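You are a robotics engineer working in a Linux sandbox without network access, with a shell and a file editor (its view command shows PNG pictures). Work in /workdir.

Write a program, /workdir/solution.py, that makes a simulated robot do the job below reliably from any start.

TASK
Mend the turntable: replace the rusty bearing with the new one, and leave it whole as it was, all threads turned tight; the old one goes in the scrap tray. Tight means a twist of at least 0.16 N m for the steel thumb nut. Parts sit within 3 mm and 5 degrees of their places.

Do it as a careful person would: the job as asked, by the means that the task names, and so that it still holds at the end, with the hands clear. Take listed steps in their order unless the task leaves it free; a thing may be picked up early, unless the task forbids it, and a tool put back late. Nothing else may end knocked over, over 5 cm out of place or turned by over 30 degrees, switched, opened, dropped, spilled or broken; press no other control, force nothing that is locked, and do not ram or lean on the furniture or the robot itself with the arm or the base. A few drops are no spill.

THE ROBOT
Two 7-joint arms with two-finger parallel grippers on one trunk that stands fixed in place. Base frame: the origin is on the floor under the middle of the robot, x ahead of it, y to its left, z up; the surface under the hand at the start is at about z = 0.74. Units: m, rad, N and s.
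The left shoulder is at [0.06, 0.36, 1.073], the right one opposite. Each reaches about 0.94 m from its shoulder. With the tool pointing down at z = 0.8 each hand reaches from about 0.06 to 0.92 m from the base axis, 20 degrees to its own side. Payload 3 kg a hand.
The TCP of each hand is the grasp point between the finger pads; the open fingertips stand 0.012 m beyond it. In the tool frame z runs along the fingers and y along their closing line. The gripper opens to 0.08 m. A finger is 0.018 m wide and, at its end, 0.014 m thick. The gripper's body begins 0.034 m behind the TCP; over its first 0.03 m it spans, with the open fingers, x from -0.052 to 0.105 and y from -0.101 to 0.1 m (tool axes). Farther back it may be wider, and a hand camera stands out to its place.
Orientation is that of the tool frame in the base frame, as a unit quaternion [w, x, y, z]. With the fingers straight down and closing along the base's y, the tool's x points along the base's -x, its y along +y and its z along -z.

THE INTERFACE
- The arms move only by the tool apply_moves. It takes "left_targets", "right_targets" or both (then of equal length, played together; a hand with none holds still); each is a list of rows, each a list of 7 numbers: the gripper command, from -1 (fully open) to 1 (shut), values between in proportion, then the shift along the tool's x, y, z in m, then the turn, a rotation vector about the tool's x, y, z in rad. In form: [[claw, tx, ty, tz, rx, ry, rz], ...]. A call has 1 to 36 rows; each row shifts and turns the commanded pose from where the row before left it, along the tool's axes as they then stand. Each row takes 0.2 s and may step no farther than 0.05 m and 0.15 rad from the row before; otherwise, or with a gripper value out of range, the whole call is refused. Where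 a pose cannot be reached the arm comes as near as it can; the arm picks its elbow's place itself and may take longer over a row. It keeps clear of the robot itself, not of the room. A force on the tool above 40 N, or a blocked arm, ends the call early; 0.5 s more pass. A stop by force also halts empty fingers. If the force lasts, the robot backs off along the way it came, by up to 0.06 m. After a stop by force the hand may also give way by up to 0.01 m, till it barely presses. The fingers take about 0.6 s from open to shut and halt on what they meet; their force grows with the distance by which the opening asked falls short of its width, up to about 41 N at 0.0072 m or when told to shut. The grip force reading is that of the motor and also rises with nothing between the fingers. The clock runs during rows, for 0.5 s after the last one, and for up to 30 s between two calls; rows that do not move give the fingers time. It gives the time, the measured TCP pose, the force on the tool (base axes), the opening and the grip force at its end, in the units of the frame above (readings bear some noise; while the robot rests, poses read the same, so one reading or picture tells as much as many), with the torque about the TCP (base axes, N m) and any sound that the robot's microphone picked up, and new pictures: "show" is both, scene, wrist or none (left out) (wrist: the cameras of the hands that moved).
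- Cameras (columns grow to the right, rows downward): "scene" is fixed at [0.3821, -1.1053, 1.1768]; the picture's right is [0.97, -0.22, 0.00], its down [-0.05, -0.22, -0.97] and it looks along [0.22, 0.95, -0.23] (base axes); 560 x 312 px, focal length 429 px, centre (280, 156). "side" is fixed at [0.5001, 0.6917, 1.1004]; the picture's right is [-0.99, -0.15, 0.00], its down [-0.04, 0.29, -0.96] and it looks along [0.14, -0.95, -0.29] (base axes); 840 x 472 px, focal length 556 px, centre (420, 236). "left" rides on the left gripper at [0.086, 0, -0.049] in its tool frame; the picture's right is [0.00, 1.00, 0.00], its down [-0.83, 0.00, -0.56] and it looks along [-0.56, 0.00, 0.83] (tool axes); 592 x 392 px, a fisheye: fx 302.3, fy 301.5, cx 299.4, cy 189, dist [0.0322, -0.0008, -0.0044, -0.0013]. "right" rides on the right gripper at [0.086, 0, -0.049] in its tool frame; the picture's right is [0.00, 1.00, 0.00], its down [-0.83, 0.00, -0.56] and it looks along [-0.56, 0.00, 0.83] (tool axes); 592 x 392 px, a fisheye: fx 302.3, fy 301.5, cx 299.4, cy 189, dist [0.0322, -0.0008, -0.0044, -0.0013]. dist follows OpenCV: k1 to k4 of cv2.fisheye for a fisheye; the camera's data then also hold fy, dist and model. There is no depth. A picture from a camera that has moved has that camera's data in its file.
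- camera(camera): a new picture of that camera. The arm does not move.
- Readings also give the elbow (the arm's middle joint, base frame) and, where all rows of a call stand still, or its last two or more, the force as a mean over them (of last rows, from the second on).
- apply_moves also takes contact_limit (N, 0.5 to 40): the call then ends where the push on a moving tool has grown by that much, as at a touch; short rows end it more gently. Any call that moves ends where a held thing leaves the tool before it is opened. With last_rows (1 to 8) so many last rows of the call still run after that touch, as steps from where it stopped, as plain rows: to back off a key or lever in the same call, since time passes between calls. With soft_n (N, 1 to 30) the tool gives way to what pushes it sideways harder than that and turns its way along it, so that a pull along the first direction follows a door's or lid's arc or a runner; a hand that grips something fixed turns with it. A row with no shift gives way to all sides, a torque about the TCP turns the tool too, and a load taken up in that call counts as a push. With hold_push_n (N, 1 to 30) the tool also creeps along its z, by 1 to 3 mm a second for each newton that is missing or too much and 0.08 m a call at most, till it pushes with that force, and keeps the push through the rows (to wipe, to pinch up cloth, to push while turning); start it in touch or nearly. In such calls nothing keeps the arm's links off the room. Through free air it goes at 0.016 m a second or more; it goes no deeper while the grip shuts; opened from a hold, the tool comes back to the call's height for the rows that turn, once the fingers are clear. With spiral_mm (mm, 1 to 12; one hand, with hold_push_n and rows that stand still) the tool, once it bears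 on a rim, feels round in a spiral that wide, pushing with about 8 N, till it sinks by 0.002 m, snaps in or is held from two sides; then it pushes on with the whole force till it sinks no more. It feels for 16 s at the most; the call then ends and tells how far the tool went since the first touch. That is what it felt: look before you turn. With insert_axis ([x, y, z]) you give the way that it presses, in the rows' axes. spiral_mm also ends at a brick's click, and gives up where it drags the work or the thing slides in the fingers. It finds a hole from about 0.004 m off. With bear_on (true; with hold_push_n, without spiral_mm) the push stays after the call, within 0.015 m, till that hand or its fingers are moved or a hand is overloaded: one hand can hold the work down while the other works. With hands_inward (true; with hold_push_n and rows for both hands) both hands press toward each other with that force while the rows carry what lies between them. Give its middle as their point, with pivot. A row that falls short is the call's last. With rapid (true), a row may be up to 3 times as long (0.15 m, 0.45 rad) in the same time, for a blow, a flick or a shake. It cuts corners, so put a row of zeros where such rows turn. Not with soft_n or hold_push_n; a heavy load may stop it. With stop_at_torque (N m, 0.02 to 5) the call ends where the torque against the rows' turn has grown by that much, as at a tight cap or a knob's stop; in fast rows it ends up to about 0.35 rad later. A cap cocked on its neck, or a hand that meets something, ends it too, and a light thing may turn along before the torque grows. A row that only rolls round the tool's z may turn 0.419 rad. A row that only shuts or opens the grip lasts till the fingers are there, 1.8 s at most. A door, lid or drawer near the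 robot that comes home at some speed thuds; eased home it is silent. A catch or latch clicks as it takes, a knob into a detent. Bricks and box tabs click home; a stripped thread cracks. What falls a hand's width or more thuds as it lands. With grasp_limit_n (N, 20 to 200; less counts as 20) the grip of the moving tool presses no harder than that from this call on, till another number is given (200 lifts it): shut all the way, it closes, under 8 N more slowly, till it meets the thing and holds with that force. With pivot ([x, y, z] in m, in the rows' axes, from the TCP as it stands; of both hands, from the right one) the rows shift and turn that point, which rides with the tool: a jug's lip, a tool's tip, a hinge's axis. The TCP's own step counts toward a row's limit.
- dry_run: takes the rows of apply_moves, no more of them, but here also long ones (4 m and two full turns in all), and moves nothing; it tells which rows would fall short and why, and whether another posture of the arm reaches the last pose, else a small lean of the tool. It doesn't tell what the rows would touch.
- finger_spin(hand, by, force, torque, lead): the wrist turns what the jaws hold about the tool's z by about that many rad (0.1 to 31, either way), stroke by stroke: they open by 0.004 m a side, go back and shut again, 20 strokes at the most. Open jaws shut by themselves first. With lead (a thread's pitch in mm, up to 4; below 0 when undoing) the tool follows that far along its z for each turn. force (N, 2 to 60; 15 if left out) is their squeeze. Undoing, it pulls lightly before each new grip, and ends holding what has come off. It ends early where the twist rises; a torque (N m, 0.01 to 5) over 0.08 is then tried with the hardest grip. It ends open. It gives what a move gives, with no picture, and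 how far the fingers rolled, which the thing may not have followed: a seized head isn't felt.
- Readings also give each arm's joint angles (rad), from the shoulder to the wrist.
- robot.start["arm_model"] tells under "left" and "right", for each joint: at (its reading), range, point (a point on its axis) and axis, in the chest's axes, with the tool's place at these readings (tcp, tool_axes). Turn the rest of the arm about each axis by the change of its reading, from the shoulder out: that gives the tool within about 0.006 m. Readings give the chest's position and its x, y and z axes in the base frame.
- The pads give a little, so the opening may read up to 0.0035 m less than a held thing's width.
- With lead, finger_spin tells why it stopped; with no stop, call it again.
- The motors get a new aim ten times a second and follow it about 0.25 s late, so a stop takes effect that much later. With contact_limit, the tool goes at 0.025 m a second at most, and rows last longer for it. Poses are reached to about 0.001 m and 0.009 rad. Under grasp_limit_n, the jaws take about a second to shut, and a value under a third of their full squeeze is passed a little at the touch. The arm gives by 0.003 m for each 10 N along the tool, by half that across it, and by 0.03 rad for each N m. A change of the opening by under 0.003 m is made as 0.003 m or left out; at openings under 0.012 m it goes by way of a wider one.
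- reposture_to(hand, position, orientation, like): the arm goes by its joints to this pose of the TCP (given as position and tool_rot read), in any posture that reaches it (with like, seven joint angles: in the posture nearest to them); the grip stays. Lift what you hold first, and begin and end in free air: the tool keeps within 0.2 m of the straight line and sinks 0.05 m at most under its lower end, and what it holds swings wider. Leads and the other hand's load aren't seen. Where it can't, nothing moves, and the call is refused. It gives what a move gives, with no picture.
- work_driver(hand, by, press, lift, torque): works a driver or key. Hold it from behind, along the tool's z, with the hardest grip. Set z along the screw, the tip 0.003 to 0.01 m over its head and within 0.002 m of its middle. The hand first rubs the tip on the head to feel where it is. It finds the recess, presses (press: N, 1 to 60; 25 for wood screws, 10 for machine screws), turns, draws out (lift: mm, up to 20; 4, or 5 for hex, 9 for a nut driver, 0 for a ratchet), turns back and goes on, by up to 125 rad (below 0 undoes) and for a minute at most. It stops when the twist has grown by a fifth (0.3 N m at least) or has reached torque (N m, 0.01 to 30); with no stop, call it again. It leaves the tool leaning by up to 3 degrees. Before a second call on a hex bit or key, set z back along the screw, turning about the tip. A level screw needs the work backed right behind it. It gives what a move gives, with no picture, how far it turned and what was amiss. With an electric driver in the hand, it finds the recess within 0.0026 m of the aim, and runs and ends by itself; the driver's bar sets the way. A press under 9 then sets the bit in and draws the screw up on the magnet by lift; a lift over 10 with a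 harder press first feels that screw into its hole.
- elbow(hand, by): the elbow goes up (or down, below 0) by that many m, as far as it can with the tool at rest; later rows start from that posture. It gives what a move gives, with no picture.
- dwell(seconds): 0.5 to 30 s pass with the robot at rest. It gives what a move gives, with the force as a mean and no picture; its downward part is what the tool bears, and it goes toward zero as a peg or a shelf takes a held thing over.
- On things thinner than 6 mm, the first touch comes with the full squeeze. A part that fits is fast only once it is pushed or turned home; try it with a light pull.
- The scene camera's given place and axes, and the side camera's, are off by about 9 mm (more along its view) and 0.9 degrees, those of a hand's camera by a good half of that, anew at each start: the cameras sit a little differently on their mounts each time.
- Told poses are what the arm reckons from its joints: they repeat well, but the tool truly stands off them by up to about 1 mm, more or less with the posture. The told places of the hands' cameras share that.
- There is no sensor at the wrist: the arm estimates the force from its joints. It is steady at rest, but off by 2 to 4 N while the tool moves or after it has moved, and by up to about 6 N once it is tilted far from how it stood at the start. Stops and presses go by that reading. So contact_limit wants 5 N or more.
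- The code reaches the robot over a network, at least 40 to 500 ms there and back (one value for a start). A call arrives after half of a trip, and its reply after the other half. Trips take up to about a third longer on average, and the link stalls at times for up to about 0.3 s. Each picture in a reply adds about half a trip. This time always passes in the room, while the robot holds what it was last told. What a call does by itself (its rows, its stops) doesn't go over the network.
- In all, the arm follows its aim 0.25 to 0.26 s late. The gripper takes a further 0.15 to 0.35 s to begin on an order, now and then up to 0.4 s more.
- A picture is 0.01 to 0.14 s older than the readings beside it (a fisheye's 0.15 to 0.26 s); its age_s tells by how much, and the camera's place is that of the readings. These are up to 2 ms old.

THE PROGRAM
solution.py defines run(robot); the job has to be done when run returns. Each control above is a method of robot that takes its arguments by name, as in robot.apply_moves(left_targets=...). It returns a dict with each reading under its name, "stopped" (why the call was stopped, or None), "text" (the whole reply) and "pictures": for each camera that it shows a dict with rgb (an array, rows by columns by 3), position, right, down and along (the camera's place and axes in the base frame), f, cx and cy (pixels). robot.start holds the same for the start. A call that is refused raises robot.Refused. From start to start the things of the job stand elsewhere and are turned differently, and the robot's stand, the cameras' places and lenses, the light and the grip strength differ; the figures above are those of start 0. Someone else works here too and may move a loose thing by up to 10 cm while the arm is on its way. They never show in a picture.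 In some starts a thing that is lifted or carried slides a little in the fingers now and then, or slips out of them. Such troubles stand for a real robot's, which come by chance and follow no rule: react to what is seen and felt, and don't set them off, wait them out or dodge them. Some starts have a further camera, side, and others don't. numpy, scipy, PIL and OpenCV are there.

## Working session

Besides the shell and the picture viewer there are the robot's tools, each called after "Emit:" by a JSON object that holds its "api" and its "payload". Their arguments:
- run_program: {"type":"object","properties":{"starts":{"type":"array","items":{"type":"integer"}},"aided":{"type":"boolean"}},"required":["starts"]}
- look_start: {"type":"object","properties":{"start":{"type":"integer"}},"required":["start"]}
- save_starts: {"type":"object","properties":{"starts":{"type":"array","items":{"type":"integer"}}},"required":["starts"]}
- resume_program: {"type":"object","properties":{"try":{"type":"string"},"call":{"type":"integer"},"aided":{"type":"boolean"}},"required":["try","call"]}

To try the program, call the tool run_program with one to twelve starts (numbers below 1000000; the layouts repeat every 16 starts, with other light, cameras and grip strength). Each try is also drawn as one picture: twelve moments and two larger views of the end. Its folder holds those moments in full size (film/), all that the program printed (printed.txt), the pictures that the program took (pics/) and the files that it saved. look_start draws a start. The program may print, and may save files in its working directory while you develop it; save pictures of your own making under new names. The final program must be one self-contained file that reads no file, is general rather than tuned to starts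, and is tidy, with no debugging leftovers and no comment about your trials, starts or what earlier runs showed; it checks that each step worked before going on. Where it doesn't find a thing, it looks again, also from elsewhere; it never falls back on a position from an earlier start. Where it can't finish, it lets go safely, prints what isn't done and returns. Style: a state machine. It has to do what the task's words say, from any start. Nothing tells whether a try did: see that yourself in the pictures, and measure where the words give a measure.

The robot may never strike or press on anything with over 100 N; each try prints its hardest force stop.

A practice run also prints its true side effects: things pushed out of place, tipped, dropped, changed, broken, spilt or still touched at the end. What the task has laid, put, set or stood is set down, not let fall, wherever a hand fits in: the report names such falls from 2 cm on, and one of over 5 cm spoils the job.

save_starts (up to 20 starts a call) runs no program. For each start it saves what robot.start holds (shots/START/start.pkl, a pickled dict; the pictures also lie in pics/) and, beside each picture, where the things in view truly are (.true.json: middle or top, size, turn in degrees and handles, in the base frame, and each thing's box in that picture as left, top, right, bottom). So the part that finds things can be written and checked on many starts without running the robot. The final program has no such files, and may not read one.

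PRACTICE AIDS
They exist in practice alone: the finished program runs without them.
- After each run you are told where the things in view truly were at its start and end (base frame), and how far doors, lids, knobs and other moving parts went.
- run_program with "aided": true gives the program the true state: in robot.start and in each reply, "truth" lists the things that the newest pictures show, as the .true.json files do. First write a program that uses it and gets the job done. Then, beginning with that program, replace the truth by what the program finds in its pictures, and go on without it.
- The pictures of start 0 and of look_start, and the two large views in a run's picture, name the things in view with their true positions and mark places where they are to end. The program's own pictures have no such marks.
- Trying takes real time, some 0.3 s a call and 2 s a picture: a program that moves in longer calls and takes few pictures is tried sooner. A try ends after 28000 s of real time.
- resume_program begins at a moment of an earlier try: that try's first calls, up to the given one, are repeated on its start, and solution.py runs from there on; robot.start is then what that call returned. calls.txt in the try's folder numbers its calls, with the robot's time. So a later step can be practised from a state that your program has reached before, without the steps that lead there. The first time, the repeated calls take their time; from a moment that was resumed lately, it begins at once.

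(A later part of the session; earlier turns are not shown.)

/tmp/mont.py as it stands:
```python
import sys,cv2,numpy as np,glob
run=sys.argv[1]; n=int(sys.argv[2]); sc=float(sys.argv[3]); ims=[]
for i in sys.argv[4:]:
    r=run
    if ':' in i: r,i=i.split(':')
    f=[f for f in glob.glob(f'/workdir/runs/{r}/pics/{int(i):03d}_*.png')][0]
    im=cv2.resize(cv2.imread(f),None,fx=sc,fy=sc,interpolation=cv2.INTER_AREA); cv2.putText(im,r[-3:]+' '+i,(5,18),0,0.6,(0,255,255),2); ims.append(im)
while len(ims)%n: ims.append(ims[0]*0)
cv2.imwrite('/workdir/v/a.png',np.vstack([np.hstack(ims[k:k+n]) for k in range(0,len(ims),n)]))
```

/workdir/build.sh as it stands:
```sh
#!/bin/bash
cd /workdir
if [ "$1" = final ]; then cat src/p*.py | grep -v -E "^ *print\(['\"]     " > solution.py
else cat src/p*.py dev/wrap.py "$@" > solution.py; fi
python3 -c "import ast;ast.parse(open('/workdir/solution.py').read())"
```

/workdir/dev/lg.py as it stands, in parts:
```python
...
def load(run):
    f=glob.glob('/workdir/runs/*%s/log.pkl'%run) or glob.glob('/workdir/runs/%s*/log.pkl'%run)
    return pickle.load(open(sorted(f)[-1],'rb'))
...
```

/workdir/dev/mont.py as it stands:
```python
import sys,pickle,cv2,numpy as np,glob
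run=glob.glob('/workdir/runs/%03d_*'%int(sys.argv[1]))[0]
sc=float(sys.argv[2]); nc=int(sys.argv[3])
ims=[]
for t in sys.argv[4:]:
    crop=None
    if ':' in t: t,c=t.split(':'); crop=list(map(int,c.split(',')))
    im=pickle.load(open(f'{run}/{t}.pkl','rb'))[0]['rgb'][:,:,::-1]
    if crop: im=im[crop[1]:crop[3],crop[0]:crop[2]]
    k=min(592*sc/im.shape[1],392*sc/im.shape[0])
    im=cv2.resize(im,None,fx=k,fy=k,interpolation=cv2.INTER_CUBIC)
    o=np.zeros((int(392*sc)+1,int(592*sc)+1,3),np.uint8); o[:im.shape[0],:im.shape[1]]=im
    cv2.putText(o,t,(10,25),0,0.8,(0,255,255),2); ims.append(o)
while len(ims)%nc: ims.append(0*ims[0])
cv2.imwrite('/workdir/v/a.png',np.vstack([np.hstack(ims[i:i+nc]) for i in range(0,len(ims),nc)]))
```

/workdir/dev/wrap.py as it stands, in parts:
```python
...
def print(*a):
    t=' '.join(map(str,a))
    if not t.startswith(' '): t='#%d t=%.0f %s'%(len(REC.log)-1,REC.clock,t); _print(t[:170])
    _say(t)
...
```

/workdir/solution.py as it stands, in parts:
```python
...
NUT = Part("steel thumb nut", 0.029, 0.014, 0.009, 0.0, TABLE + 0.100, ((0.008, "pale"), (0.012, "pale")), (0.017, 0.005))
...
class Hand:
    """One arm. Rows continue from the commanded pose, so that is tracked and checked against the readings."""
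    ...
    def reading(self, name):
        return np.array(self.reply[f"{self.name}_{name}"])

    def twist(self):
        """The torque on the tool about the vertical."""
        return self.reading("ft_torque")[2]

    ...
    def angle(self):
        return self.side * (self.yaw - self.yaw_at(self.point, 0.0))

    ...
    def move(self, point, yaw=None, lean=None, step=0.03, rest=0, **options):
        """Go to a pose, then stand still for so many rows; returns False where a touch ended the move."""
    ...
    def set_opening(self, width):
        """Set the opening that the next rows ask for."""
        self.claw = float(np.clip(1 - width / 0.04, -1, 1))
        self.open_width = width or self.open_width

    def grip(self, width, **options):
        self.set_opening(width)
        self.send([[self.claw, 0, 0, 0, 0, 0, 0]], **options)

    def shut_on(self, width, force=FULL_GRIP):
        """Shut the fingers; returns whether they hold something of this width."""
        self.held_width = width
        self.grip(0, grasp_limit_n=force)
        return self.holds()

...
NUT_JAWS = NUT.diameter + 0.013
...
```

Emit:
{"api": "run_program", "payload": {"starts": [312,313,314,315,316,317,318,319,320,321,322,323], "aided": false}}

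```text
start 312: the program ran to its end; ended at 589 s after 353 calls; force stops 0; side effects: none; picture: runs/041_start312/film.png
truly, at the start (base frame, m): turntable base middle [0.551, 0.101, 0.802], turned -115.0 degrees; new bearing middle [0.775, 0.183, 0.75], turned -123.0 degrees; black index disc middle [0.551, 0.101, 0.791], turned -115.0 degrees; brass sleeve middle [0.551, 0.101, 0.807], turned -115.0 degrees; white platter middle [0.551, 0.101, 0.822], turned -115.0 degrees; blue collar middle [0.551, 0.101, 0.833], turned -115.0 degrees; steel thumb nut middle [0.551, 0.101, 0.847], turned -115.0 degrees; red dust cap middle [0.551, 0.101, 0.863], turned -115.0 degrees; rusty bearing middle [0.551, 0.101, 0.778], turned -115.0 degrees; turn scrap top [0.713, -0.043, 0.744], turned -77.0 degrees; folded teal t-shirt middle [0.605, -0.314, 0.771], turned -89.0 degrees; folded teal t-shirt middle [0.615, -0.31, 0.75], turned -91.0 degrees; cube care case middle [0.63, 0.45, 0.752], turned -90.0 degrees; trophy middle [0.765, -0.24, 0.766], turned -90.0 degrees; scrap tray middle [0.713, -0.043, 0.748], turned -77.0 degrees; spares tray middle [0.775, 0.183, 0.748], turned -123.0 degrees
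truly, at the end (base frame, m): turntable base middle [0.551, 0.101, 0.802], turned -115.0 degrees; new bearing middle [0.55, 0.101, 0.778], turned -133.0 degrees; black index disc middle [0.551, 0.102, 0.791], turned -109.0 degrees; brass sleeve middle [0.55, 0.102, 0.807], turned 0.0 degrees; white platter middle [0.55, 0.102, 0.822], turned -115.0 degrees; blue collar middle [0.55, 0.102, 0.833], turned -115.0 degrees; steel thumb nut middle [0.551, 0.101, 0.847], turned 148.0 degrees; red dust cap middle [0.551, 0.101, 0.863], turned -100.0 degrees; rusty bearing middle [0.714, -0.043, 0.75], turned -118.0 degrees; turn scrap top [0.713, -0.043, 0.744], turned -77.0 degrees; blue dropper cap middle [0.502, 0.6, 0.751], turned -90.0 degrees; red oil dropper middle [0.553, 0.6, 0.771], turned -90.0 degrees; yellow tension key middle [0.605, 0.6, 0.763], turned -90.0 degrees; cube care case middle [0.63, 0.45, 0.752], turned -90.0 degrees
The nut has taken 0.31 N m and is down tight.
The turntable is mended.

start 313: the program ran to its end; ended at 632 s after 345 calls; force stops 0; side effects: none; picture: runs/041_start313/film.png
truly, at the start (base frame, m): turntable base middle [0.543, -0.043, 0.802], turned -90.0 degrees; new bearing middle [0.521, 0.151, 0.75], turned -103.0 degrees; black index disc middle [0.543, -0.043, 0.791], turned -90.0 degrees; brass sleeve middle [0.543, -0.043, 0.807], turned -90.0 degrees; white platter middle [0.543, -0.043, 0.822], turned -90.0 degrees; blue collar middle [0.543, -0.043, 0.833], turned -90.0 degrees; steel thumb nut middle [0.543, -0.043, 0.847], turned -90.0 degrees; red dust cap middle [0.543, -0.043, 0.863], turned -90.0 degrees; rusty bearing middle [0.543, -0.043, 0.778], turned -90.0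 degrees; turn scrap top [0.532, -0.167, 0.744], turned -91.0 degrees; trophy middle [0.615, -0.34, 0.766], turned -90.0 degrees; folded teal t-shirt middle [0.455, -0.415, 0.771], turned -89.0 degrees; scrap tray middle [0.532, -0.167, 0.748], turned -91.0 degrees; spares tray middle [0.521, 0.151, 0.748], turned -103.0 degrees; folded teal t-shirt middle [0.465, -0.411, 0.75], turned -91.0 degrees; orange cloth middle [0.711, 0.286, 0.755], its own corners [[0.679, 0.386, 0.741], [0.713, 0.311, 0.741], [0.788, 0.224, 0.741], [0.758, 0.324, 0.742]], 27% lying open
truly, at the end (base frame, m): turntable base middle [0.543, -0.043, 0.802], turned -90.0 degrees; new bearing middle [0.543, -0.044, 0.778], turned -132.0 degrees; black index disc middle [0.544, -0.043, 0.791], turned -90.0 degrees; brass sleeve middle [0.543, -0.044, 0.807], turned -93.0 degrees; white platter middle [0.544, -0.043, 0.822], turned -90.0 degrees; blue collar middle [0.544, -0.043, 0.833], turned -90.0 degrees; steel thumb nut middle [0.543, -0.043, 0.847], turned 163.0 degrees; red dust cap middle [0.543, -0.043, 0.863], turned -90.0 degrees; rusty bearing middle [0.531, -0.167, 0.75], turned 20.0 degrees; turn scrap top [0.532, -0.167, 0.744], turned -91.0 degrees; red oil dropper middle [0.403, 0.5, 0.771], turned -90.0 degrees; yellow tension key middle [0.455, 0.5, 0.763], turned -90.0 degrees; folded teal t-shirt middle [0.455, -0.415, 0.771], turned -89.0 degrees; blue dropper cap middle [0.352, 0.5, 0.751], turned -90.0 degrees; green tin lid middle [0.513, 0.5, 0.745], turned -90.0 degrees; folded teal t-shirt middle [0.465, -0.411, 0.75], turned -91.0 degrees
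The nut has taken 0.36 N m and is down tight.
The turntable is mended.

start 314: the program ran to its end; ended at 664 s after 401 calls; force stops 0; side effects: none; picture: runs/041_start314/film.png
truly, at the start (base frame, m): turntable base middle [0.605, 0.114, 0.802], turned -115.0 degrees; new bearing middle [0.636, 0.323, 0.75], turned -76.0 degrees; black index disc middle [0.605, 0.114, 0.791], turned -115.0 degrees; brass sleeve middle [0.605, 0.114, 0.807], turned -115.0 degrees; white platter middle [0.605, 0.114, 0.822], turned -115.0 degrees; blue collar middle [0.605, 0.114, 0.833], turned -115.0 degrees; steel thumb nut middle [0.605, 0.114, 0.847], turned -115.0 degrees; red dust cap middle [0.605, 0.114, 0.863], turned -115.0 degrees; rusty bearing middle [0.605, 0.114, 0.778], turned -115.0 degrees; turn scrap top [0.568, -0.059, 0.744], turned -85.0 degrees; spares tray middle [0.636, 0.323, 0.748], turned -76.0 degrees; cube care case middle [0.53, 0.5, 0.752], turned -90.0 degrees; trophy middle [0.665, -0.19, 0.766], turned -90.0 degrees; medal middle [0.735, -0.19, 0.749], turned -86.0 degrees; folded teal t-shirt middle [0.505, -0.264, 0.771], turned -89.0 degrees; gift box middle [0.715, -0.3, 0.76], turned -90.0 degrees
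truly, at the end (base frame, m): turntable base middle [0.605, 0.114, 0.802], turned -115.0 degrees; new bearing middle [0.605, 0.114, 0.778], turned -99.0 degrees; black index disc middle [0.606, 0.115, 0.791], turned -115.0 degrees; brass sleeve middle [0.606, 0.114, 0.807], turned 22.0 degrees; white platter middle [0.606, 0.115, 0.822], turned -119.0 degrees; blue collar middle [0.606, 0.115, 0.833], turned -112.0 degrees; steel thumb nut middle [0.605, 0.114, 0.847], turned 139.0 degrees; red dust cap middle [0.605, 0.114, 0.863], turned -115.0 degrees; rusty bearing middle [0.568, -0.06, 0.75], turned -159.0 degrees; turn scrap top [0.568, -0.059, 0.744], turned -85.0 degrees; cube care case middle [0.53, 0.5, 0.752], turned -90.0 degrees; yellow tension key middle [0.505, 0.65, 0.763], turned -90.0 degrees; green tin lid middle [0.563, 0.65, 0.745], turned -90.0 degrees; big cube core middle [0.57, -0.695, 0.779], turned -90.0 degrees; folded teal t-shirt middle [0.505, -0.264, 0.771], turned -89.0 degrees; red dropper cap middle [0.62, 0.65, 0.751], turned -90.0 degrees
Setback in 'fetch': the held part slipped out of the fingers
Looking for the brass sleeve.
Looking for the brass sleeve.
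The nut has taken 0.31 N m and is down tight.
The turntable is mended.

start 315: the program ran to its end; ended at 561 s after 355 calls; force stops 0; side effects: none; picture: runs/041_start315/film.png
truly, at the start (base frame, m): turntable base middle [0.758, 0.083, 0.802], turned -59.0 degrees; new bearing middle [0.694, 0.236, 0.75], turned -68.0 degrees; black index disc middle [0.758, 0.083, 0.791], turned -59.0 degrees; brass sleeve middle [0.758, 0.083, 0.807], turned -59.0 degrees; white platter middle [0.758, 0.083, 0.822], turned -59.0 degrees; blue collar middle [0.758, 0.083, 0.833], turned -59.0 degrees; steel thumb nut middle [0.758, 0.083, 0.847], turned -59.0 degrees; red dust cap middle [0.758, 0.083, 0.863], turned -59.0 degrees; rusty bearing middle [0.758, 0.083, 0.778], turned -59.0 degrees; turn scrap top [0.686, -0.107, 0.744], turned -63.0 degrees; folded teal t-shirt middle [0.605, -0.315, 0.771], turned -89.0 degrees; scrap tray middle [0.686, -0.107, 0.748], turned -63.0 degrees; folded teal t-shirt middle [0.615, -0.311, 0.75], turned -91.0 degrees; cube care case middle [0.63, 0.45, 0.752], turned -90.0 degrees; trophy middle [0.765, -0.24, 0.766], turned -90.0 degrees; spares tray middle [0.694, 0.236, 0.748], turned -68.0 degrees
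truly, at the end (base frame, m): turntable base middle [0.758, 0.083, 0.802], turned -59.0 degrees; new bearing middle [0.758, 0.083, 0.778], turned -123.0 degrees; black index disc middle [0.758, 0.083, 0.791], turned -60.0 degrees; brass sleeve middle [0.758, 0.083, 0.807], turned -61.0 degrees; white platter middle [0.758, 0.083, 0.822], turned -59.0 degrees; blue collar middle [0.758, 0.083, 0.833], turned -59.0 degrees; steel thumb nut middle [0.758, 0.083, 0.847], turned -71.0 degrees; red dust cap middle [0.758, 0.083, 0.863], turned -60.0 degrees; rusty bearing middle [0.687, -0.106, 0.75], turned -103.0 degrees; turn scrap top [0.686, -0.107, 0.744], turned -63.0 degrees; red oil dropper middle [0.553, 0.6, 0.771], turned -90.0 degrees; yellow tension key middle [0.605, 0.6, 0.763], turned -90.0 degrees; cube care case middle [0.63, 0.45, 0.752], turned -90.0 degrees
The nut has taken 0.50 N m and is down tight.
The turntable is mended.

start 316: the program ran to its end; ended at 608 s after 358 calls; force stops 0; side effects: none; picture: runs/041_start316/film.png
truly, at the start (base frame, m): turntable base middle [0.701, 0.004, 0.802], turned -73.0 degrees; new bearing middle [0.7, 0.158, 0.75], turned -69.0 degrees; black index disc middle [0.701, 0.004, 0.791], turned -73.0 degrees; brass sleeve middle [0.701, 0.004, 0.807], turned -73.0 degrees; white platter middle [0.701, 0.004, 0.822], turned -73.0 degrees; blue collar middle [0.701, 0.004, 0.833], turned -73.0 degrees; steel thumb nut middle [0.701, 0.004, 0.847], turned -73.0 degrees; red dust cap middle [0.701, 0.004, 0.863], turned -73.0 degrees; rusty bearing middle [0.701, 0.004, 0.778], turned -73.0 degrees; turn scrap top [0.661, -0.146, 0.744], turned -116.0 degrees; spares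 tray middle [0.7, 0.158, 0.748], turned -69.0 degrees; cube care case middle [0.63, 0.4, 0.752], turned -90.0 degrees; folded teal t-shirt middle [0.605, -0.365, 0.771], turned -89.0 degrees; orange cloth middle [0.861, 0.336, 0.755], its own corners [[0.829, 0.436, 0.741], [0.863, 0.361, 0.741], [0.938, 0.274, 0.741], [0.908, 0.374, 0.742]], 27% lying open; folded teal t-shirt middle [0.615, -0.361, 0.75], turned -91.0 degrees; trophy middle [0.765, -0.29, 0.766], turned -90.0 degrees
truly, at the end (base frame, m): turntable base middle [0.701, 0.003, 0.802], turned -73.0 degrees; new bearing middle [0.702, 0.004, 0.778], turned -79.0 degrees; black index disc middle [0.702, 0.003, 0.791], turned -73.0 degrees; brass sleeve middle [0.701, 0.004, 0.807], turned -80.0 degrees; white platter middle [0.701, 0.004, 0.822], turned -74.0 degrees; blue collar middle [0.701, 0.004, 0.833], turned -74.0 degrees; steel thumb nut middle [0.701, 0.003, 0.847], turned 168.0 degrees; red dust cap middle [0.701, 0.003, 0.863], turned -79.0 degrees; rusty bearing middle [0.663, -0.148, 0.75], turned -99.0 degrees; turn scrap top [0.661, -0.146, 0.744], turned -116.0 degrees; blue dropper cap middle [0.502, 0.55, 0.751], turned -90.0 degrees; red oil dropper middle [0.553, 0.55, 0.771], turned -90.0 degrees; yellow tension key middle [0.605, 0.55, 0.763], turned -90.0 degrees; folded teal t-shirt middle [0.605, -0.365, 0.771], turned -89.0 degrees; cube care case middle [0.63, 0.4, 0.752], turned -90.0 degrees
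The nut has taken 0.39 N m and is down tight.
The turntable is mended.

start 317: the program ran to its end; ended at 683 s after 358 calls; force stops 0; side effects: none; picture: runs/041_start317/film.png
truly, at the start (base frame, m): turntable base middle [0.767, -0.048, 0.802], turned -67.0 degrees; new bearing middle [0.656, 0.195, 0.75], turned -75.0 degrees; black index disc middle [0.767, -0.048, 0.791], turned -67.0 degrees; brass sleeve middle [0.767, -0.048, 0.807], turned -67.0 degrees; white platter middle [0.767, -0.048, 0.822], turned -67.0 degrees; blue collar middle [0.767, -0.048, 0.833], turned -67.0 degrees; steel thumb nut middle [0.767, -0.048, 0.847], turned -67.0 degrees; red dust cap middle [0.767, -0.048, 0.863], turned -67.0 degrees; rusty bearing middle [0.767, -0.048, 0.778], turned -67.0 degrees; turn scrap top [0.616, -0.14, 0.744], turned -111.0 degrees; folded teal t-shirt middle [0.505, -0.364, 0.771], turned -89.0 degrees; trophy middle [0.665, -0.29, 0.766], turned -90.0 degrees; folded teal t-shirt middle [0.515, -0.36, 0.75], turned -91.0 degrees; medal middle [0.735, -0.29, 0.749], turned -86.0 degrees; gift box middle [0.715, -0.4, 0.76], turned -90.0 degrees; spares tray middle [0.656, 0.195, 0.748], turned -75.0 degrees
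truly, at the end (base frame, m): turntable base middle [0.767, -0.048, 0.802], turned -67.0 degrees; new bearing middle [0.767, -0.048, 0.778], turned -109.0 degrees; black index disc middle [0.767, -0.049, 0.791], turned -67.0 degrees; brass sleeve middle [0.767, -0.048, 0.807], turned -60.0 degrees; white platter middle [0.767, -0.048, 0.822], turned -68.0 degrees; blue collar middle [0.767, -0.048, 0.833], turned -68.0 degrees; steel thumb nut middle [0.767, -0.048, 0.847], turned -171.0 degrees; red dust cap middle [0.767, -0.048, 0.863], turned -67.0 degrees; rusty bearing middle [0.618, -0.141, 0.75], turned -69.0 degrees; turn scrap top [0.616, -0.14, 0.744], turned -111.0 degrees; red oil dropper middle [0.453, 0.55, 0.771], turned -90.0 degrees; blue dropper cap middle [0.402, 0.55, 0.751], turned -90.0 degrees; yellow tension key middle [0.505, 0.55, 0.763], turned -90.0 degrees; folded teal t-shirt middle [0.505, -0.364, 0.771], turned -89.0 degrees; cube care case middle [0.53, 0.4, 0.752], turned -90.0 degrees; green tin lid middle [0.563, 0.55, 0.745], turned -90.0 degrees
The nut has taken 0.38 N m and is down tight.
The turntable is mended.

start 318: the program ran to its end; ended at 845 s after 429 calls; force stops 0; side effects: none; picture: runs/041_start318/film.png
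truly, at the start (base frame, m): turntable base middle [0.788, -0.017, 0.802], turned -75.0 degrees; new bearing middle [0.769, 0.139, 0.75], turned -115.0 degrees; black index disc middle [0.788, -0.017, 0.791], turned -75.0 degrees; brass sleeve middle [0.788, -0.017, 0.807], turned -75.0 degrees; white platter middle [0.788, -0.017, 0.822], turned -75.0 degrees; blue collar middle [0.788, -0.017, 0.833], turned -75.0 degrees; steel thumb nut middle [0.788, -0.017, 0.847], turned -75.0 degrees; red dust cap middle [0.788, -0.017, 0.863], turned -75.0 degrees; rusty bearing middle [0.788, -0.017, 0.778], turned -75.0 degrees; turn scrap top [0.706, -0.187, 0.744], turned -103.0 degrees; cube care case middle [0.68, 0.35, 0.752], turned -90.0 degrees; spares tray middle [0.769, 0.139, 0.748], turned -115.0 degrees; red oil dropper middle [0.603, 0.5, 0.771], turned -90.0 degrees; folded teal t-shirt middle [0.655, -0.414, 0.771], turned -89.0 degrees; blue dropper cap middle [0.552, 0.5, 0.751], turned -90.0 degrees; yellow tension key middle [0.655, 0.5, 0.763], turned -90.0 degrees
truly, at the end (base frame, m): turntable base middle [0.788, -0.017, 0.802], turned -75.0 degrees; new bearing middle [0.789, -0.017, 0.778], turned -153.0 degrees; black index disc middle [0.789, -0.016, 0.791], turned -78.0 degrees; brass sleeve middle [0.789, -0.016, 0.807], turned -68.0 degrees; white platter middle [0.789, -0.017, 0.822], turned -78.0 degrees; blue collar middle [0.789, -0.017, 0.833], turned -78.0 degrees; steel thumb nut middle [0.788, -0.017, 0.847], turned 101.0 degrees; red dust cap middle [0.788, -0.017, 0.863], turned -76.0 degrees; rusty bearing middle [0.707, -0.188, 0.75], turned -86.0 degrees; turn scrap top [0.706, -0.187, 0.744], turned -103.0 degrees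; blue dropper cap middle [0.552, 0.5, 0.751], turned -90.0 degrees; red oil dropper middle [0.603, 0.5, 0.771], turned -90.0 degrees; yellow tension key middle [0.655, 0.5, 0.763], turned -90.0 degrees; folded teal t-shirt middle [0.655, -0.414, 0.771], turned -89.0 degrees
Setback in 'fetch': the held part slipped out of the fingers
Looking for the white platter.
The nut has taken 0.39 N m and is down tight.
The turntable is mended.

start 319: the program ran to its end; ended at 659 s after 351 calls; force stops 0; side effects: none; picture: runs/041_start319/film.png
truly, at the start (base frame, m): turntable base middle [0.736, 0.056, 0.802], turned -117.0 degrees; new bearing middle [0.685, 0.195, 0.75], turned -90.0 degrees; black index disc middle [0.736, 0.056, 0.791], turned -117.0 degrees; brass sleeve middle [0.736, 0.056, 0.807], turned -117.0 degrees; white platter middle [0.736, 0.056, 0.822], turned -117.0 degrees; blue collar middle [0.736, 0.056, 0.833], turned -117.0 degrees; steel thumb nut middle [0.736, 0.056, 0.847], turned -117.0 degrees; red dust cap middle [0.736, 0.056, 0.863], turned -117.0 degrees; rusty bearing middle [0.736, 0.056, 0.778], turned -117.0 degrees; turn scrap top [0.701, -0.14, 0.744], turned -105.0 degrees; folded teal t-shirt middle [0.555, -0.364, 0.771], turned -89.0 degrees; scrap tray middle [0.701, -0.14, 0.748], turned -105.0 degrees; folded teal t-shirt middle [0.565, -0.36, 0.75], turned -91.0 degrees; spares tray middle [0.685, 0.195, 0.748], turned -90.0 degrees; trophy middle [0.715, -0.29, 0.766], turned -90.0 degrees; cube care case middle [0.58, 0.4, 0.752], turned -90.0 degrees
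truly, at the end (base frame, m): turntable base middle [0.736, 0.056, 0.802], turned -117.0 degrees; new bearing middle [0.736, 0.057, 0.778], turned -114.0 degrees; black index disc middle [0.736, 0.057, 0.791], turned -117.0 degrees; brass sleeve middle [0.736, 0.057, 0.807], turned -123.0 degrees; white platter middle [0.735, 0.057, 0.822], turned -117.0 degrees; blue collar middle [0.735, 0.057, 0.833], turned -115.0 degrees; steel thumb nut middle [0.736, 0.056, 0.847], turned 151.0 degrees; red dust cap middle [0.736, 0.056, 0.863], turned -132.0 degrees; rusty bearing middle [0.702, -0.139, 0.75], turned -145.0 degrees; turn scrap top [0.701, -0.14, 0.744], turned -105.0 degrees; red oil dropper middle [0.503, 0.55, 0.771], turned -90.0 degrees; blue dropper cap middle [0.452, 0.55, 0.751], turned -90.0 degrees; yellow tension key middle [0.555, 0.55, 0.763], turned -90.0 degrees; folded teal t-shirt middle [0.555, -0.364, 0.771], turned -89.0 degrees; cube care case middle [0.58, 0.4, 0.752], turned -90.0 degrees; green tin lid middle [0.613, 0.55, 0.745], turned -90.0 degrees
The nut has taken 0.59 N m and is down tight.
The turntable is mended.

start 320: the program ran to its end; ended at 607 s after 347 calls; force stops 0; side effects: none; picture: runs/041_start320/film.png
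truly, at the start (base frame, m): turntable base middle [0.719, -0.003, 0.802], turned -146.0 degrees; new bearing middle [0.629, 0.206, 0.75], turned -61.0 degrees; black index disc middle [0.719, -0.003, 0.791], turned -146.0 degrees; brass sleeve middle [0.719, -0.003, 0.807], turned -146.0 degrees; white platter middle [0.719, -0.003, 0.822], turned -146.0 degrees; blue collar middle [0.719, -0.003, 0.833], turned -146.0 degrees; steel thumb nut middle [0.719, -0.003, 0.847], turned -146.0 degrees; red dust cap middle [0.719, -0.003, 0.863], turned -146.0 degrees; rusty bearing middle [0.719, -0.003, 0.778], turned -146.0 degrees; turn scrap top [0.705, -0.151, 0.744], turned -73.0 degrees; folded teal t-shirt middle [0.555, -0.364, 0.771], turned -89.0 degrees; spares tray middle [0.629, 0.206, 0.748], turned -61.0 degrees; folded teal t-shirt middle [0.565, -0.36, 0.75], turned -91.0 degrees; orange cloth middle [0.811, 0.336, 0.755], its own corners [[0.779, 0.436, 0.741], [0.813, 0.362, 0.741], [0.888, 0.274, 0.741], [0.857, 0.375, 0.742]], 27% lying open; cube care case middle [0.58, 0.4, 0.752], turned -90.0 degrees; trophy middle [0.715, -0.29, 0.766], turned -90.0 degrees
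truly, at the end (base frame, m): turntable base middle [0.72, -0.003, 0.802], turned -146.0 degrees; new bearing middle [0.72, -0.003, 0.778], turned -74.0 degrees; black index disc middle [0.72, -0.003, 0.791], turned -103.0 degrees; brass sleeve middle [0.72, -0.003, 0.807], turned -146.0 degrees; white platter middle [0.72, -0.004, 0.822], turned -147.0 degrees; blue collar middle [0.72, -0.004, 0.833], turned -81.0 degrees; steel thumb nut middle [0.72, -0.003, 0.847], turned 114.0 degrees; red dust cap middle [0.72, -0.003, 0.863], turned -144.0 degrees; rusty bearing middle [0.705, -0.151, 0.75], turned -170.0 degrees; turn scrap top [0.706, -0.151, 0.744], turned -73.0 degrees; red oil dropper middle [0.503, 0.55, 0.771], turned -90.0 degrees; yellow tension key middle [0.555, 0.55, 0.763], turned -90.0 degrees; folded teal t-shirt middle [0.555, -0.364, 0.771], turned -89.0 degrees; cube care case middle [0.58, 0.4, 0.752], turned -90.0 degrees; green tin lid middle [0.613, 0.55, 0.745], turned -90.0 degrees; folded teal t-shirt middle [0.565, -0.36, 0.75], turned -91.0 degrees
The nut has taken 0.44 N m and is down tight.
The turntable is mended.

start 321: the program ran to its end; ended at 571 s after 363 calls; force stops 0; side effects: none; picture: runs/041_start321/film.png
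truly, at the start (base frame, m): turntable base middle [0.626, -0.013, 0.802], turned -114.0 degrees; new bearing middle [0.655, 0.157, 0.75], turned -112.0 degrees; black index disc middle [0.626, -0.013, 0.791], turned -114.0 degrees; brass sleeve middle [0.626, -0.013, 0.807], turned -114.0 degrees; white platter middle [0.626, -0.013, 0.822], turned -114.0 degrees; blue collar middle [0.626, -0.013, 0.833], turned -114.0 degrees; steel thumb nut middle [0.626, -0.013, 0.847], turned -114.0 degrees; red dust cap middle [0.626, -0.013, 0.863], turned -114.0 degrees; rusty bearing middle [0.626, -0.013, 0.778], turned -114.0 degrees; turn scrap top [0.676, -0.212, 0.744], turned -53.0 degrees; spares tray middle [0.655, 0.157, 0.748], turned -112.0 degrees; folded teal t-shirt middle [0.555, -0.414, 0.771], turned -89.0 degrees; folded teal t-shirt middle [0.565, -0.41, 0.75], turned -91.0 degrees; orange cloth middle [0.811, 0.286, 0.755], its own corners [[0.779, 0.386, 0.741], [0.813, 0.312, 0.741], [0.888, 0.224, 0.741], [0.857, 0.325, 0.742]], 27% lying open; scrap tray middle [0.676, -0.212, 0.748], turned -53.0 degrees; cube care case middle [0.58, 0.35, 0.752], turned -90.0 degrees
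truly, at the end (base frame, m): turntable base middle [0.627, -0.013, 0.802], turned -114.0 degrees; new bearing middle [0.627, -0.013, 0.778], turned -150.0 degrees; black index disc middle [0.627, -0.014, 0.791], turned -113.0 degrees; brass sleeve middle [0.627, -0.014, 0.807], turned -117.0 degrees; white platter middle [0.627, -0.014, 0.822], turned -113.0 degrees; blue collar middle [0.627, -0.014, 0.833], turned -113.0 degrees; steel thumb nut middle [0.627, -0.013, 0.847], turned 138.0 degrees; red dust cap middle [0.627, -0.013, 0.863], turned -112.0 degrees; rusty bearing middle [0.678, -0.213, 0.75], turned -131.0 degrees; turn scrap top [0.676, -0.211, 0.744], turned -53.0 degrees; red oil dropper middle [0.503, 0.5, 0.771], turned -90.0 degrees; blue dropper cap middle [0.452, 0.5, 0.751], turned -90.0 degrees; yellow tension key middle [0.555, 0.5, 0.763], turned -90.0 degrees; folded teal t-shirt middle [0.555, -0.414, 0.771], turned -89.0 degrees; folded teal t-shirt middle [0.565, -0.41, 0.75], turned -91.0 degrees; green tin lid middle [0.613, 0.5, 0.745], turned -90.0 degrees
The nut has taken 0.40 N m and is down tight.
The turntable is mended.

start 322: the program ran to its end; ended at 617 s after 346 calls; force stops 0; side effects: none; picture: runs/041_start322/film.png
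truly, at the start (base frame, m): turntable base middle [0.738, 0.047, 0.802], turned -84.0 degrees; new bearing middle [0.713, 0.243, 0.75], turned -113.0 degrees; black index disc middle [0.738, 0.047, 0.791], turned -84.0 degrees; brass sleeve middle [0.738, 0.047, 0.807], turned -84.0 degrees; white platter middle [0.738, 0.047, 0.822], turned -84.0 degrees; blue collar middle [0.738, 0.047, 0.833], turned -84.0 degrees; steel thumb nut middle [0.738, 0.047, 0.847], turned -84.0 degrees; red dust cap middle [0.738, 0.047, 0.863], turned -84.0 degrees; rusty bearing middle [0.738, 0.047, 0.778], turned -84.0 degrees; turn scrap top [0.671, -0.107, 0.744], turned -117.0 degrees; folded teal t-shirt middle [0.605, -0.314, 0.771], turned -89.0 degrees; folded teal t-shirt middle [0.615, -0.31, 0.75], turned -91.0 degrees; scrap tray middle [0.671, -0.107, 0.748], turned -117.0 degrees; trophy middle [0.765, -0.24, 0.766], turned -90.0 degrees; spares tray middle [0.713, 0.243, 0.748], turned -113.0 degrees; medal middle [0.835, -0.24, 0.749], turned -86.0 degrees
truly, at the end (base frame, m): turntable base middle [0.738, 0.047, 0.802], turned -84.0 degrees; new bearing middle [0.738, 0.047, 0.778], turned -128.0 degrees; black index disc middle [0.738, 0.047, 0.791], turned -85.0 degrees; brass sleeve middle [0.738, 0.047, 0.807], turned -77.0 degrees; white platter middle [0.738, 0.047, 0.822], turned -86.0 degrees; blue collar middle [0.738, 0.047, 0.833], turned -70.0 degrees; steel thumb nut middle [0.738, 0.047, 0.847], turned -180.0 degrees; red dust cap middle [0.738, 0.047, 0.863], turned -78.0 degrees; rusty bearing middle [0.671, -0.107, 0.75], turned -125.0 degrees; turn scrap top [0.672, -0.107, 0.744], turned -117.0 degrees; blue dropper cap middle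 [0.502, 0.6, 0.751], turned -90.0 degrees; red oil dropper middle [0.553, 0.6, 0.771], turned -90.0 degrees; yellow tension key middle [0.605, 0.6, 0.763], turned -90.0 degrees; cube care case middle [0.63, 0.45, 0.752], turned -90.0 degrees
The nut has taken 0.32 N m and is down tight.
The turntable is mended.

start 323: the program ran to its end; ended at 573 s after 334 calls; force stops 0; side effects: none; picture: runs/041_start323/film.png
truly, at the start (base frame, m): turntable base middle [0.588, 0.1, 0.802], turned -112.0 degrees; new bearing middle [0.634, 0.263, 0.75], turned -125.0 degrees; black index disc middle [0.588, 0.1, 0.791], turned -112.0 degrees; brass sleeve middle [0.588, 0.1, 0.807], turned -112.0 degrees; white platter middle [0.588, 0.1, 0.822], turned -112.0 degrees; blue collar middle [0.588, 0.1, 0.833], turned -112.0 degrees; steel thumb nut middle [0.588, 0.1, 0.847], turned -112.0 degrees; red dust cap middle [0.588, 0.1, 0.863], turned -112.0 degrees; rusty bearing middle [0.588, 0.1, 0.778], turned -112.0 degrees; turn scrap top [0.662, -0.065, 0.744], turned -101.0 degrees; spares tray middle [0.634, 0.263, 0.748], turned -125.0 degrees; cube care case middle [0.53, 0.5, 0.752], turned -90.0 degrees; orange cloth middle [0.761, 0.436, 0.755], its own corners [[0.729, 0.536, 0.741], [0.763, 0.462, 0.741], [0.837, 0.374, 0.741], [0.807, 0.475, 0.742]], 27% lying open; folded teal t-shirt middle [0.505, -0.264, 0.771], turned -89.0 degrees; trophy middle [0.665, -0.19, 0.766], turned -90.0 degrees; folded teal t-shirt middle [0.515, -0.26, 0.75], turned -91.0 degrees
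truly, at the end (base frame, m): turntable base middle [0.587, 0.1, 0.802], turned -112.0 degrees; new bearing middle [0.588, 0.1, 0.778], turned -141.0 degrees; black index disc middle [0.588, 0.1, 0.791], turned -110.0 degrees; brass sleeve middle [0.588, 0.1, 0.807], turned -110.0 degrees; white platter middle [0.588, 0.101, 0.822], turned -125.0 degrees; blue collar middle [0.588, 0.1, 0.833], turned -110.0 degrees; steel thumb nut middle [0.587, 0.1, 0.847], turned 151.0 degrees; red dust cap middle [0.587, 0.1, 0.863], turned -113.0 degrees; rusty bearing middle [0.663, -0.066, 0.75], turned -147.0 degrees; turn scrap top [0.662, -0.065, 0.744], turned -101.0 degrees; red oil dropper middle [0.453, 0.65, 0.771], turned -90.0 degrees; cube care case middle [0.53, 0.5, 0.752], turned -90.0 degrees; blue dropper cap middle [0.402, 0.65, 0.751], turned -90.0 degrees; yellow tension key middle [0.505, 0.65, 0.763], turned -90.0 degrees; green tin lid middle [0.563, 0.65, 0.745], turned -90.0 degrees; big cube core middle [0.57, -0.695, 0.779], turned -90.0 degrees
The nut has taken 0.31 N m and is down tight.
The turntable is mended.
```

```bash
cd /workdir; cat dev/nutend.py; grep -n "stop_at\|turn_to_stop" solution.py; tail -75 runs/041_start315/calls.txt | head -52 | awk '{printf "%s:%s%s ", $1,$2,($4=="camera"?"c":"")}'; echo; python3 - <<'EOF'
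import pickle,glob,numpy as np
for f in ['038_start187','038_start189','038_start190']:
    log=pickle.load(open(f'/workdir/runs/{f}/log.pkl','rb'))
    y0=None; out=[]
    for i,(n,k,e,tag) in enumerate(log):
        t=[t for t in e.get('truth') or [] if t['name']=='steel thumb nut']
        if t and y0 is None: y0=t[0]['yaw']
        if 'twist_nut' in tag:
            h='left' if 'left_targets' in k else 'right'
            out.append('%s:%s/%.2f'%(tag.split('/')[2][:4],int((t[0]['yaw']-y0+180)%360-180) if t else '?',e[h+'_ft_torque'][2]))
    print(f,*out)
EOF
```

```text
import sys; sys.path.insert(0,'/workdir/dev')
from lg import *
for f in sorted(sum([glob.glob('/workdir/runs/%s*/log.pkl'%a) for a in sys.argv[1:]],[])):
    log=pickle.load(open(f,'rb')); tr={}; seq=[]
    for i,(n,k,r,tag) in enumerate(log):
        for t in r.get('truth') or []: tr[t['name']]=t
        nut=[t for t in r.get('truth') or [] if 'thumb' in t['name']]
        if nut and n=='camera' and ('tighten' in tag or 'inspect' in tag or i<3): 
            b=[t for k_,t in tr.items() if 'turntable' in k_ or 'base' in k_][0]
            seq.append((i,nut[0]['centre'][2],nut[0]['yaw']-b['yaw'],b['yaw']))
    if seq: print(f.split('/')[-2],seq[:1],seq[-3:], 'short by',(seq[-1][2]-seq[0][2]+180)%360-180)
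717:    def turn_to_stop(self, angle, torque):
720:        stopped = self.play([[self.claw, 0, 0, 0, *map(float, UP @ self.axes * angle / count)]] * count, stop_at_torque=torque)
1246:        if hand.turn_to_stop(-1.1, 1.5 * TIGHT):
281:443.6 282:446.8 283:448.4 284:451.5 285:452.9 286:456.0 287:457.6 288:460.8 289:462.3 290:465.5 291:466.5 292:469.6 293:471.0 294:474.1 295:475.7 296:478.9 297:480.4 298:483.6 299:484.5 300:487.7 301:489.1 302:492.2 303:493.8 304:497.0 305:498.8 306:499.8 307:500.8 308:501.7 309:502.7 310:503.6 311:504.6 312:505.6 313:506.7 314:508.4 315:512.7 316:513.7 317:514.6 318:515.6 319:516.5 320:517.5 321:518.5 322:519.4 323:520.4 324:521.3 325:522.3 326:523.2 327:524.2 328:525.3 329:526.2 330:527.4 331:528.6 332:529.5 
038_start187 grip:-11/-0.10 grip:-11/-0.12 turn:-45/0.08 move:-48/-0.07 move:-52/0.01 move:-55/-0.16 move:-58/0.00 move:-62/0.00 move:-65/-0.03 move:-69/-0.28 move:-72/-0.13 move:-76/-0.09 move:-79/-0.18 move:-83/-0.05 move:-86/0.14 grip:-86/0.02 grip:-86/-0.18 grip:-86/-0.19 turn:-90/-0.01 move:-93/0.25 move:-95/0.28 move:-98/0.28 move:-102/0.29 grip:-102/0.04 grip:-102/0.11 grip:-102/0.11 turn:-104/-0.12 move:-105/0.18 move:-105/0.30 move:-105/0.18 move:-105/0.04 move:-105/-0.10 move:-105/0.10 move:-105/0.33 move:-105/0.29 move:-105/0.27 move:-105/0.29 move:-105/0.19 move:-105/0.21 grip:-105/0.00 grip:-105/-0.17 grip:-105/-0.15 turn:-105/-0.20 move:-105/0.32 move:-105/0.26 move:-105/0.40 move:-105/0.24 grip:-105/0.03 grip:-105/0.00 grip:-105/0.02 turn:-105/-0.15 move:-105/0.30 move:-105/0.13 move:-105/0.25 move:-105/0.23 move:-105/0.07 move:-105/-0.17 move:-105/0.16 move:-105/0.33 move:-105/0.30 move:-105/0.24 move:-105/0.25 move:-105/0.03 grip:-105/-0.15 grip:-105/-0.13 grip:-105/-0.16 turn:-105/-0.03 move:-105/0.38 move:-105/0.28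 move:-105/0.14 move:-105/0.00 grip:-105/-0.18
038_start189 grip:-12/0.03 grip:-12/0.09 turn:-74/0.14 grip:-74/0.13 grip:-74/0.02 grip:-74/0.02 turn:-84/0.01 move:-87/0.24 move:-91/0.24 move:-94/0.36 move:-97/0.28 move:-101/0.39 move:-104/0.46 move:-105/0.43 grip:-105/0.19 grip:-105/0.20 grip:-105/0.17 turn:-102/-0.13 move:-103/0.26 move:-103/0.20 move:-103/0.31 move:-104/0.37 move:-105/0.65 move:-105/0.76 move:-105/0.60 move:-105/0.45 grip:-105/0.08
038_start190 grip:-84/-0.11 grip:-84/-0.06 turn:-112/0.14 move:-115/0.07 move:-119/0.00 move:-122/-0.01 move:-126/-0.03 move:-129/0.04 move:-133/-0.09 move:-136/-0.05 move:-140/-0.08 move:-143/-0.13 move:-146/-0.04 move:-150/-0.14 move:-153/0.01 grip:-153/0.00 grip:-153/-0.04 grip:-153/0.08 turn:-179/-0.23 move:178/0.34 move:178/0.41 move:178/0.32 move:178/0.26 move:178/0.27 move:178/0.27 move:178/0.22 move:178/0.10 move:179/-0.05 move:178/0.30 move:178/0.36 move:178/0.39 grip:179/-0.10
```

```bash
cd /workdir && awk '$1>=296 {printf "%s:%.1f%s ", $1,$2-p,($4=="camera"?"c":"")} {p=$2}' runs/041_start315/calls.txt; echo; cp solution.py /tmp/final_keep.py; cat > dev/e17.py <<'EOF'

def run(robot):
    hand=Hand(robot,'left'); hand.set_opening(NUT_JAWS); say=_print
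    def yaw():
        r=robot.camera(camera='left'); t=[t for t in r['truth'] if 'thumb' in t['name']]
        return t and (t[0]['yaw'],t[0]['centre'][2])
    say('at',hand.point.round(3),'angle',round(hand.angle(),2),'opening',hand.reading('opening'),'nut',yaw())
    for k in range(2):
        hand.move(hand.point,hand.yaw+(0.9 if k else 0.5)); hand.shut_on(NUT.diameter); idle=hand.twist(); out=[]
        for i in range(10):
            hand.move(hand.point,hand.yaw-0.06,rest=1); out.append('%.2f'%(hand.twist()-idle))
        hand.grip(NUT_JAWS)
        say('idle %.2f %.2f'%(idle,hand.twist()),*out,'nut',yaw())
EOF
./build.sh dev/e17.py
```

```text
296:3.2 297:1.5 298:3.2 299:0.9 300:3.2 301:1.4 302:3.1 303:1.6 304:3.2 305:1.8 306:1.0 307:1.0 308:0.9 309:1.0 310:0.9 311:1.0 312:1.0 313:1.1 314:1.7 315:4.3 316:1.0 317:0.9 318:1.0 319:0.9 320:1.0 321:1.0 322:0.9 323:1.0 324:0.9 325:1.0 326:0.9 327:1.0 328:1.1 329:0.9 330:1.2 331:1.2 332:0.9 333:0.8 334:0.7 335:1.8 336:2.2 337:0.0c 338:1.9 339:0.1c 340:0.9 341:1.6 342:1.1 343:1.6 344:1.7 345:0.1c 346:1.0 347:1.6 348:1.7 349:1.4 350:0.8 351:1.1 352:0.1c 353:2.7 354:0.1c 355:6.1 
```

Emit:
{"api": "resume_program", "payload": {"try": "041_start315", "call": 328, "aided": true}}

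```text
start 315: the program ran to its end; ended at 554 s after 29 calls; force stops 0; side effects: none; picture: runs/042_start315/film.png
truly, at the start (base frame, m): turntable base middle [0.758, 0.083, 0.802], turned -59.0 degrees; new bearing middle [0.694, 0.236, 0.75], turned -68.0 degrees; black index disc middle [0.758, 0.083, 0.791], turned -59.0 degrees; brass sleeve middle [0.758, 0.083, 0.807], turned -59.0 degrees; white platter middle [0.758, 0.083, 0.822], turned -59.0 degrees; blue collar middle [0.758, 0.083, 0.833], turned -59.0 degrees; steel thumb nut middle [0.758, 0.083, 0.847], turned -59.0 degrees; red dust cap middle [0.758, 0.083, 0.863], turned -59.0 degrees; rusty bearing middle [0.758, 0.083, 0.778], turned -59.0 degrees; turn scrap top [0.686, -0.107, 0.744], turned -63.0 degrees; folded teal t-shirt middle [0.605, -0.315, 0.771], turned -89.0 degrees; scrap tray middle [0.686, -0.107, 0.748], turned -63.0 degrees; folded teal t-shirt middle [0.615, -0.311, 0.75], turned -91.0 degrees; cube care case middle [0.63, 0.45, 0.752], turned -90.0 degrees; trophy middle [0.765, -0.24, 0.766], turned -90.0 degrees; spares tray middle [0.694, 0.236, 0.748], turned -68.0 degrees
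truly, at the end (base frame, m): turntable base middle [0.758, 0.083, 0.802], turned -59.0 degrees; new bearing middle [0.758, 0.083, 0.778], turned -123.0 degrees; black index disc middle [0.758, 0.083, 0.791], turned -60.0 degrees; brass sleeve middle [0.758, 0.083, 0.807], turned -61.0 degrees; white platter middle [0.758, 0.083, 0.822], turned -60.0 degrees; blue collar middle [0.758, 0.083, 0.833], turned -60.0 degrees; steel thumb nut middle [0.758, 0.083, 0.847], turned -71.0 degrees; red dust cap middle [0.668, 0.072, 0.748], turned -63.0 degrees; rusty bearing middle [0.687, -0.106, 0.75], turned -103.0 degrees; turn scrap top [0.686, -0.107, 0.744], turned -63.0 degrees; spares tray middle [0.694, 0.236, 0.748], turned -68.0 degrees; scrap tray middle [0.686, -0.107, 0.748], turned -63.0 degrees; trophy middle [0.765, -0.24, 0.766], turned -90.0 degrees; orange cloth middle [0.861, 0.386, 0.755], its own corners [[0.829, 0.486, 0.741], [0.863, 0.411, 0.741], [0.938, 0.324, 0.741], [0.908, 0.424, 0.742]], 27% lying open; medal middle [0.835, -0.24, 0.749], turned -86.0 degrees; cube care case middle [0.63, 0.45, 0.752], turned -90.0 degrees
at [0.758 0.083 0.854] angle 3.4 opening 0.0423 nut (-71.0, 0.847)
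idle -0.02 -0.20 0.18 0.12 0.12 -0.08 0.16 0.36 0.50 0.41 0.33 0.15 nut (-71.0, 0.847)
idle -0.15 -0.11 0.24 0.61 0.42 0.37 0.44 0.26 0.25 0.13 0.22 0.30 nut (-71.0, 0.847)
```

```bash
cd /workdir && ./build.sh final && cmp solution.py runs/041_start312/solution.py && cmp solution.py /tmp/final_keep.py && echo "identical to the file of run 041" && wc -l solution.py && grep -n -i "truth\|pickle\|open(\|trial\|practice\|debug\|REC\b" solution.py; grep -c "slipped" runs/041_*/printed.txt | tr '\n' ' '
```

```text
identical to the file of run 041
1509 solution.py
runs/041_start312/printed.txt:0 runs/041_start313/printed.txt:0 runs/041_start314/printed.txt:1 runs/041_start315/printed.txt:0 runs/041_start316/printed.txt:0 runs/041_start317/printed.txt:0 runs/041_start318/printed.txt:1 runs/041_start319/printed.txt:0 runs/041_start320/printed.txt:0 runs/041_start321/printed.txt:0 runs/041_start322/printed.txt:0 runs/041_start323/printed.txt:0 
```

View /workdir/runs/041_start314/film.png

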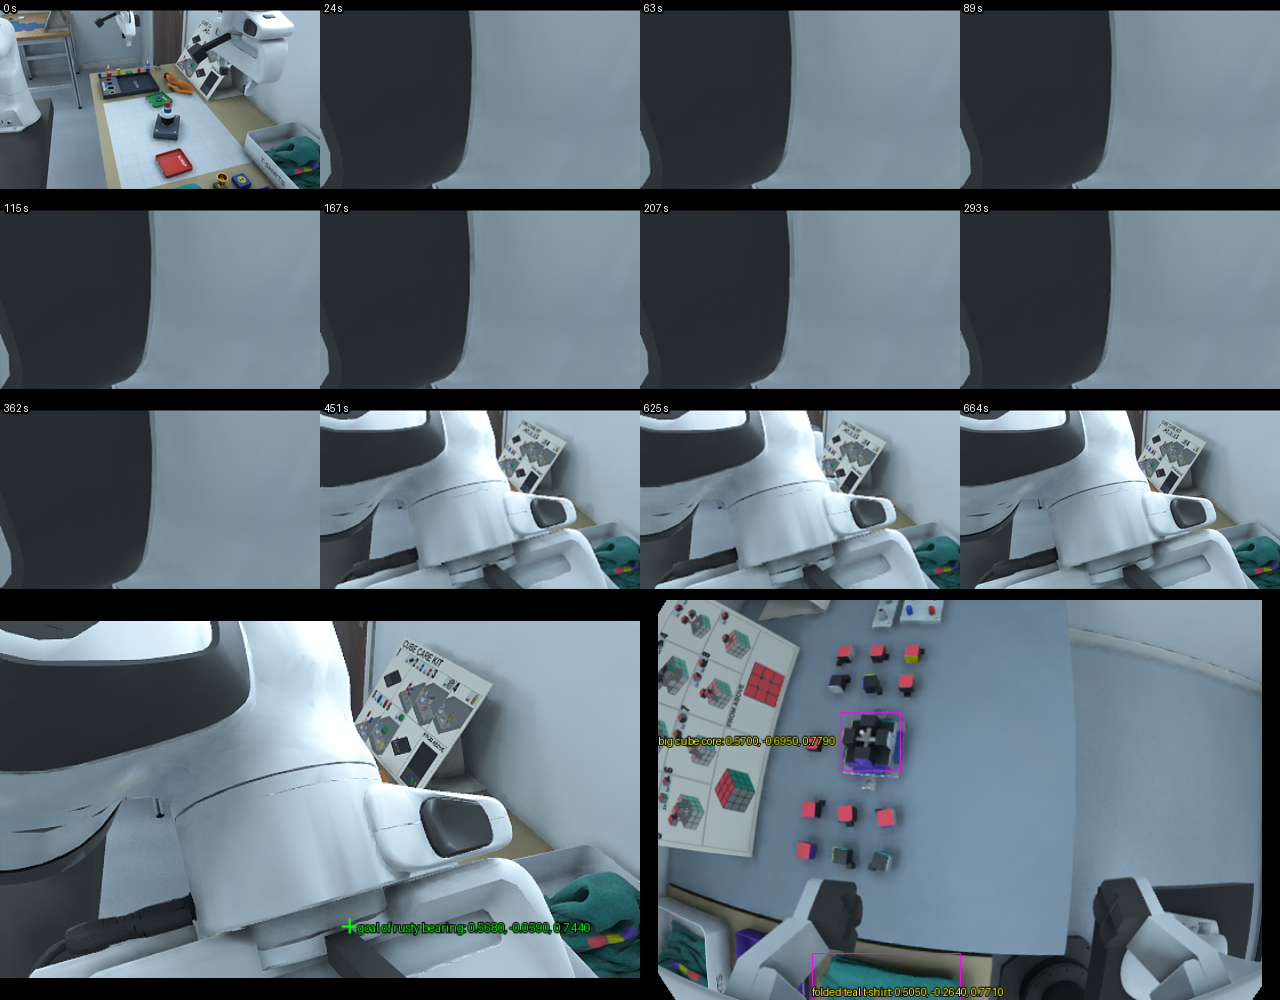

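```bash
cd /workdir && a=""; for s in $(seq 312 323); do n=$(ls runs/041_start$s/pics/*.png | tail -1 | xargs basename | cut -d_ -f1); a="$a 041_start$s:$n"; done; python3 /tmp/mont.py 041_start312 4 0.55 $a
```

```text
(no output)
```

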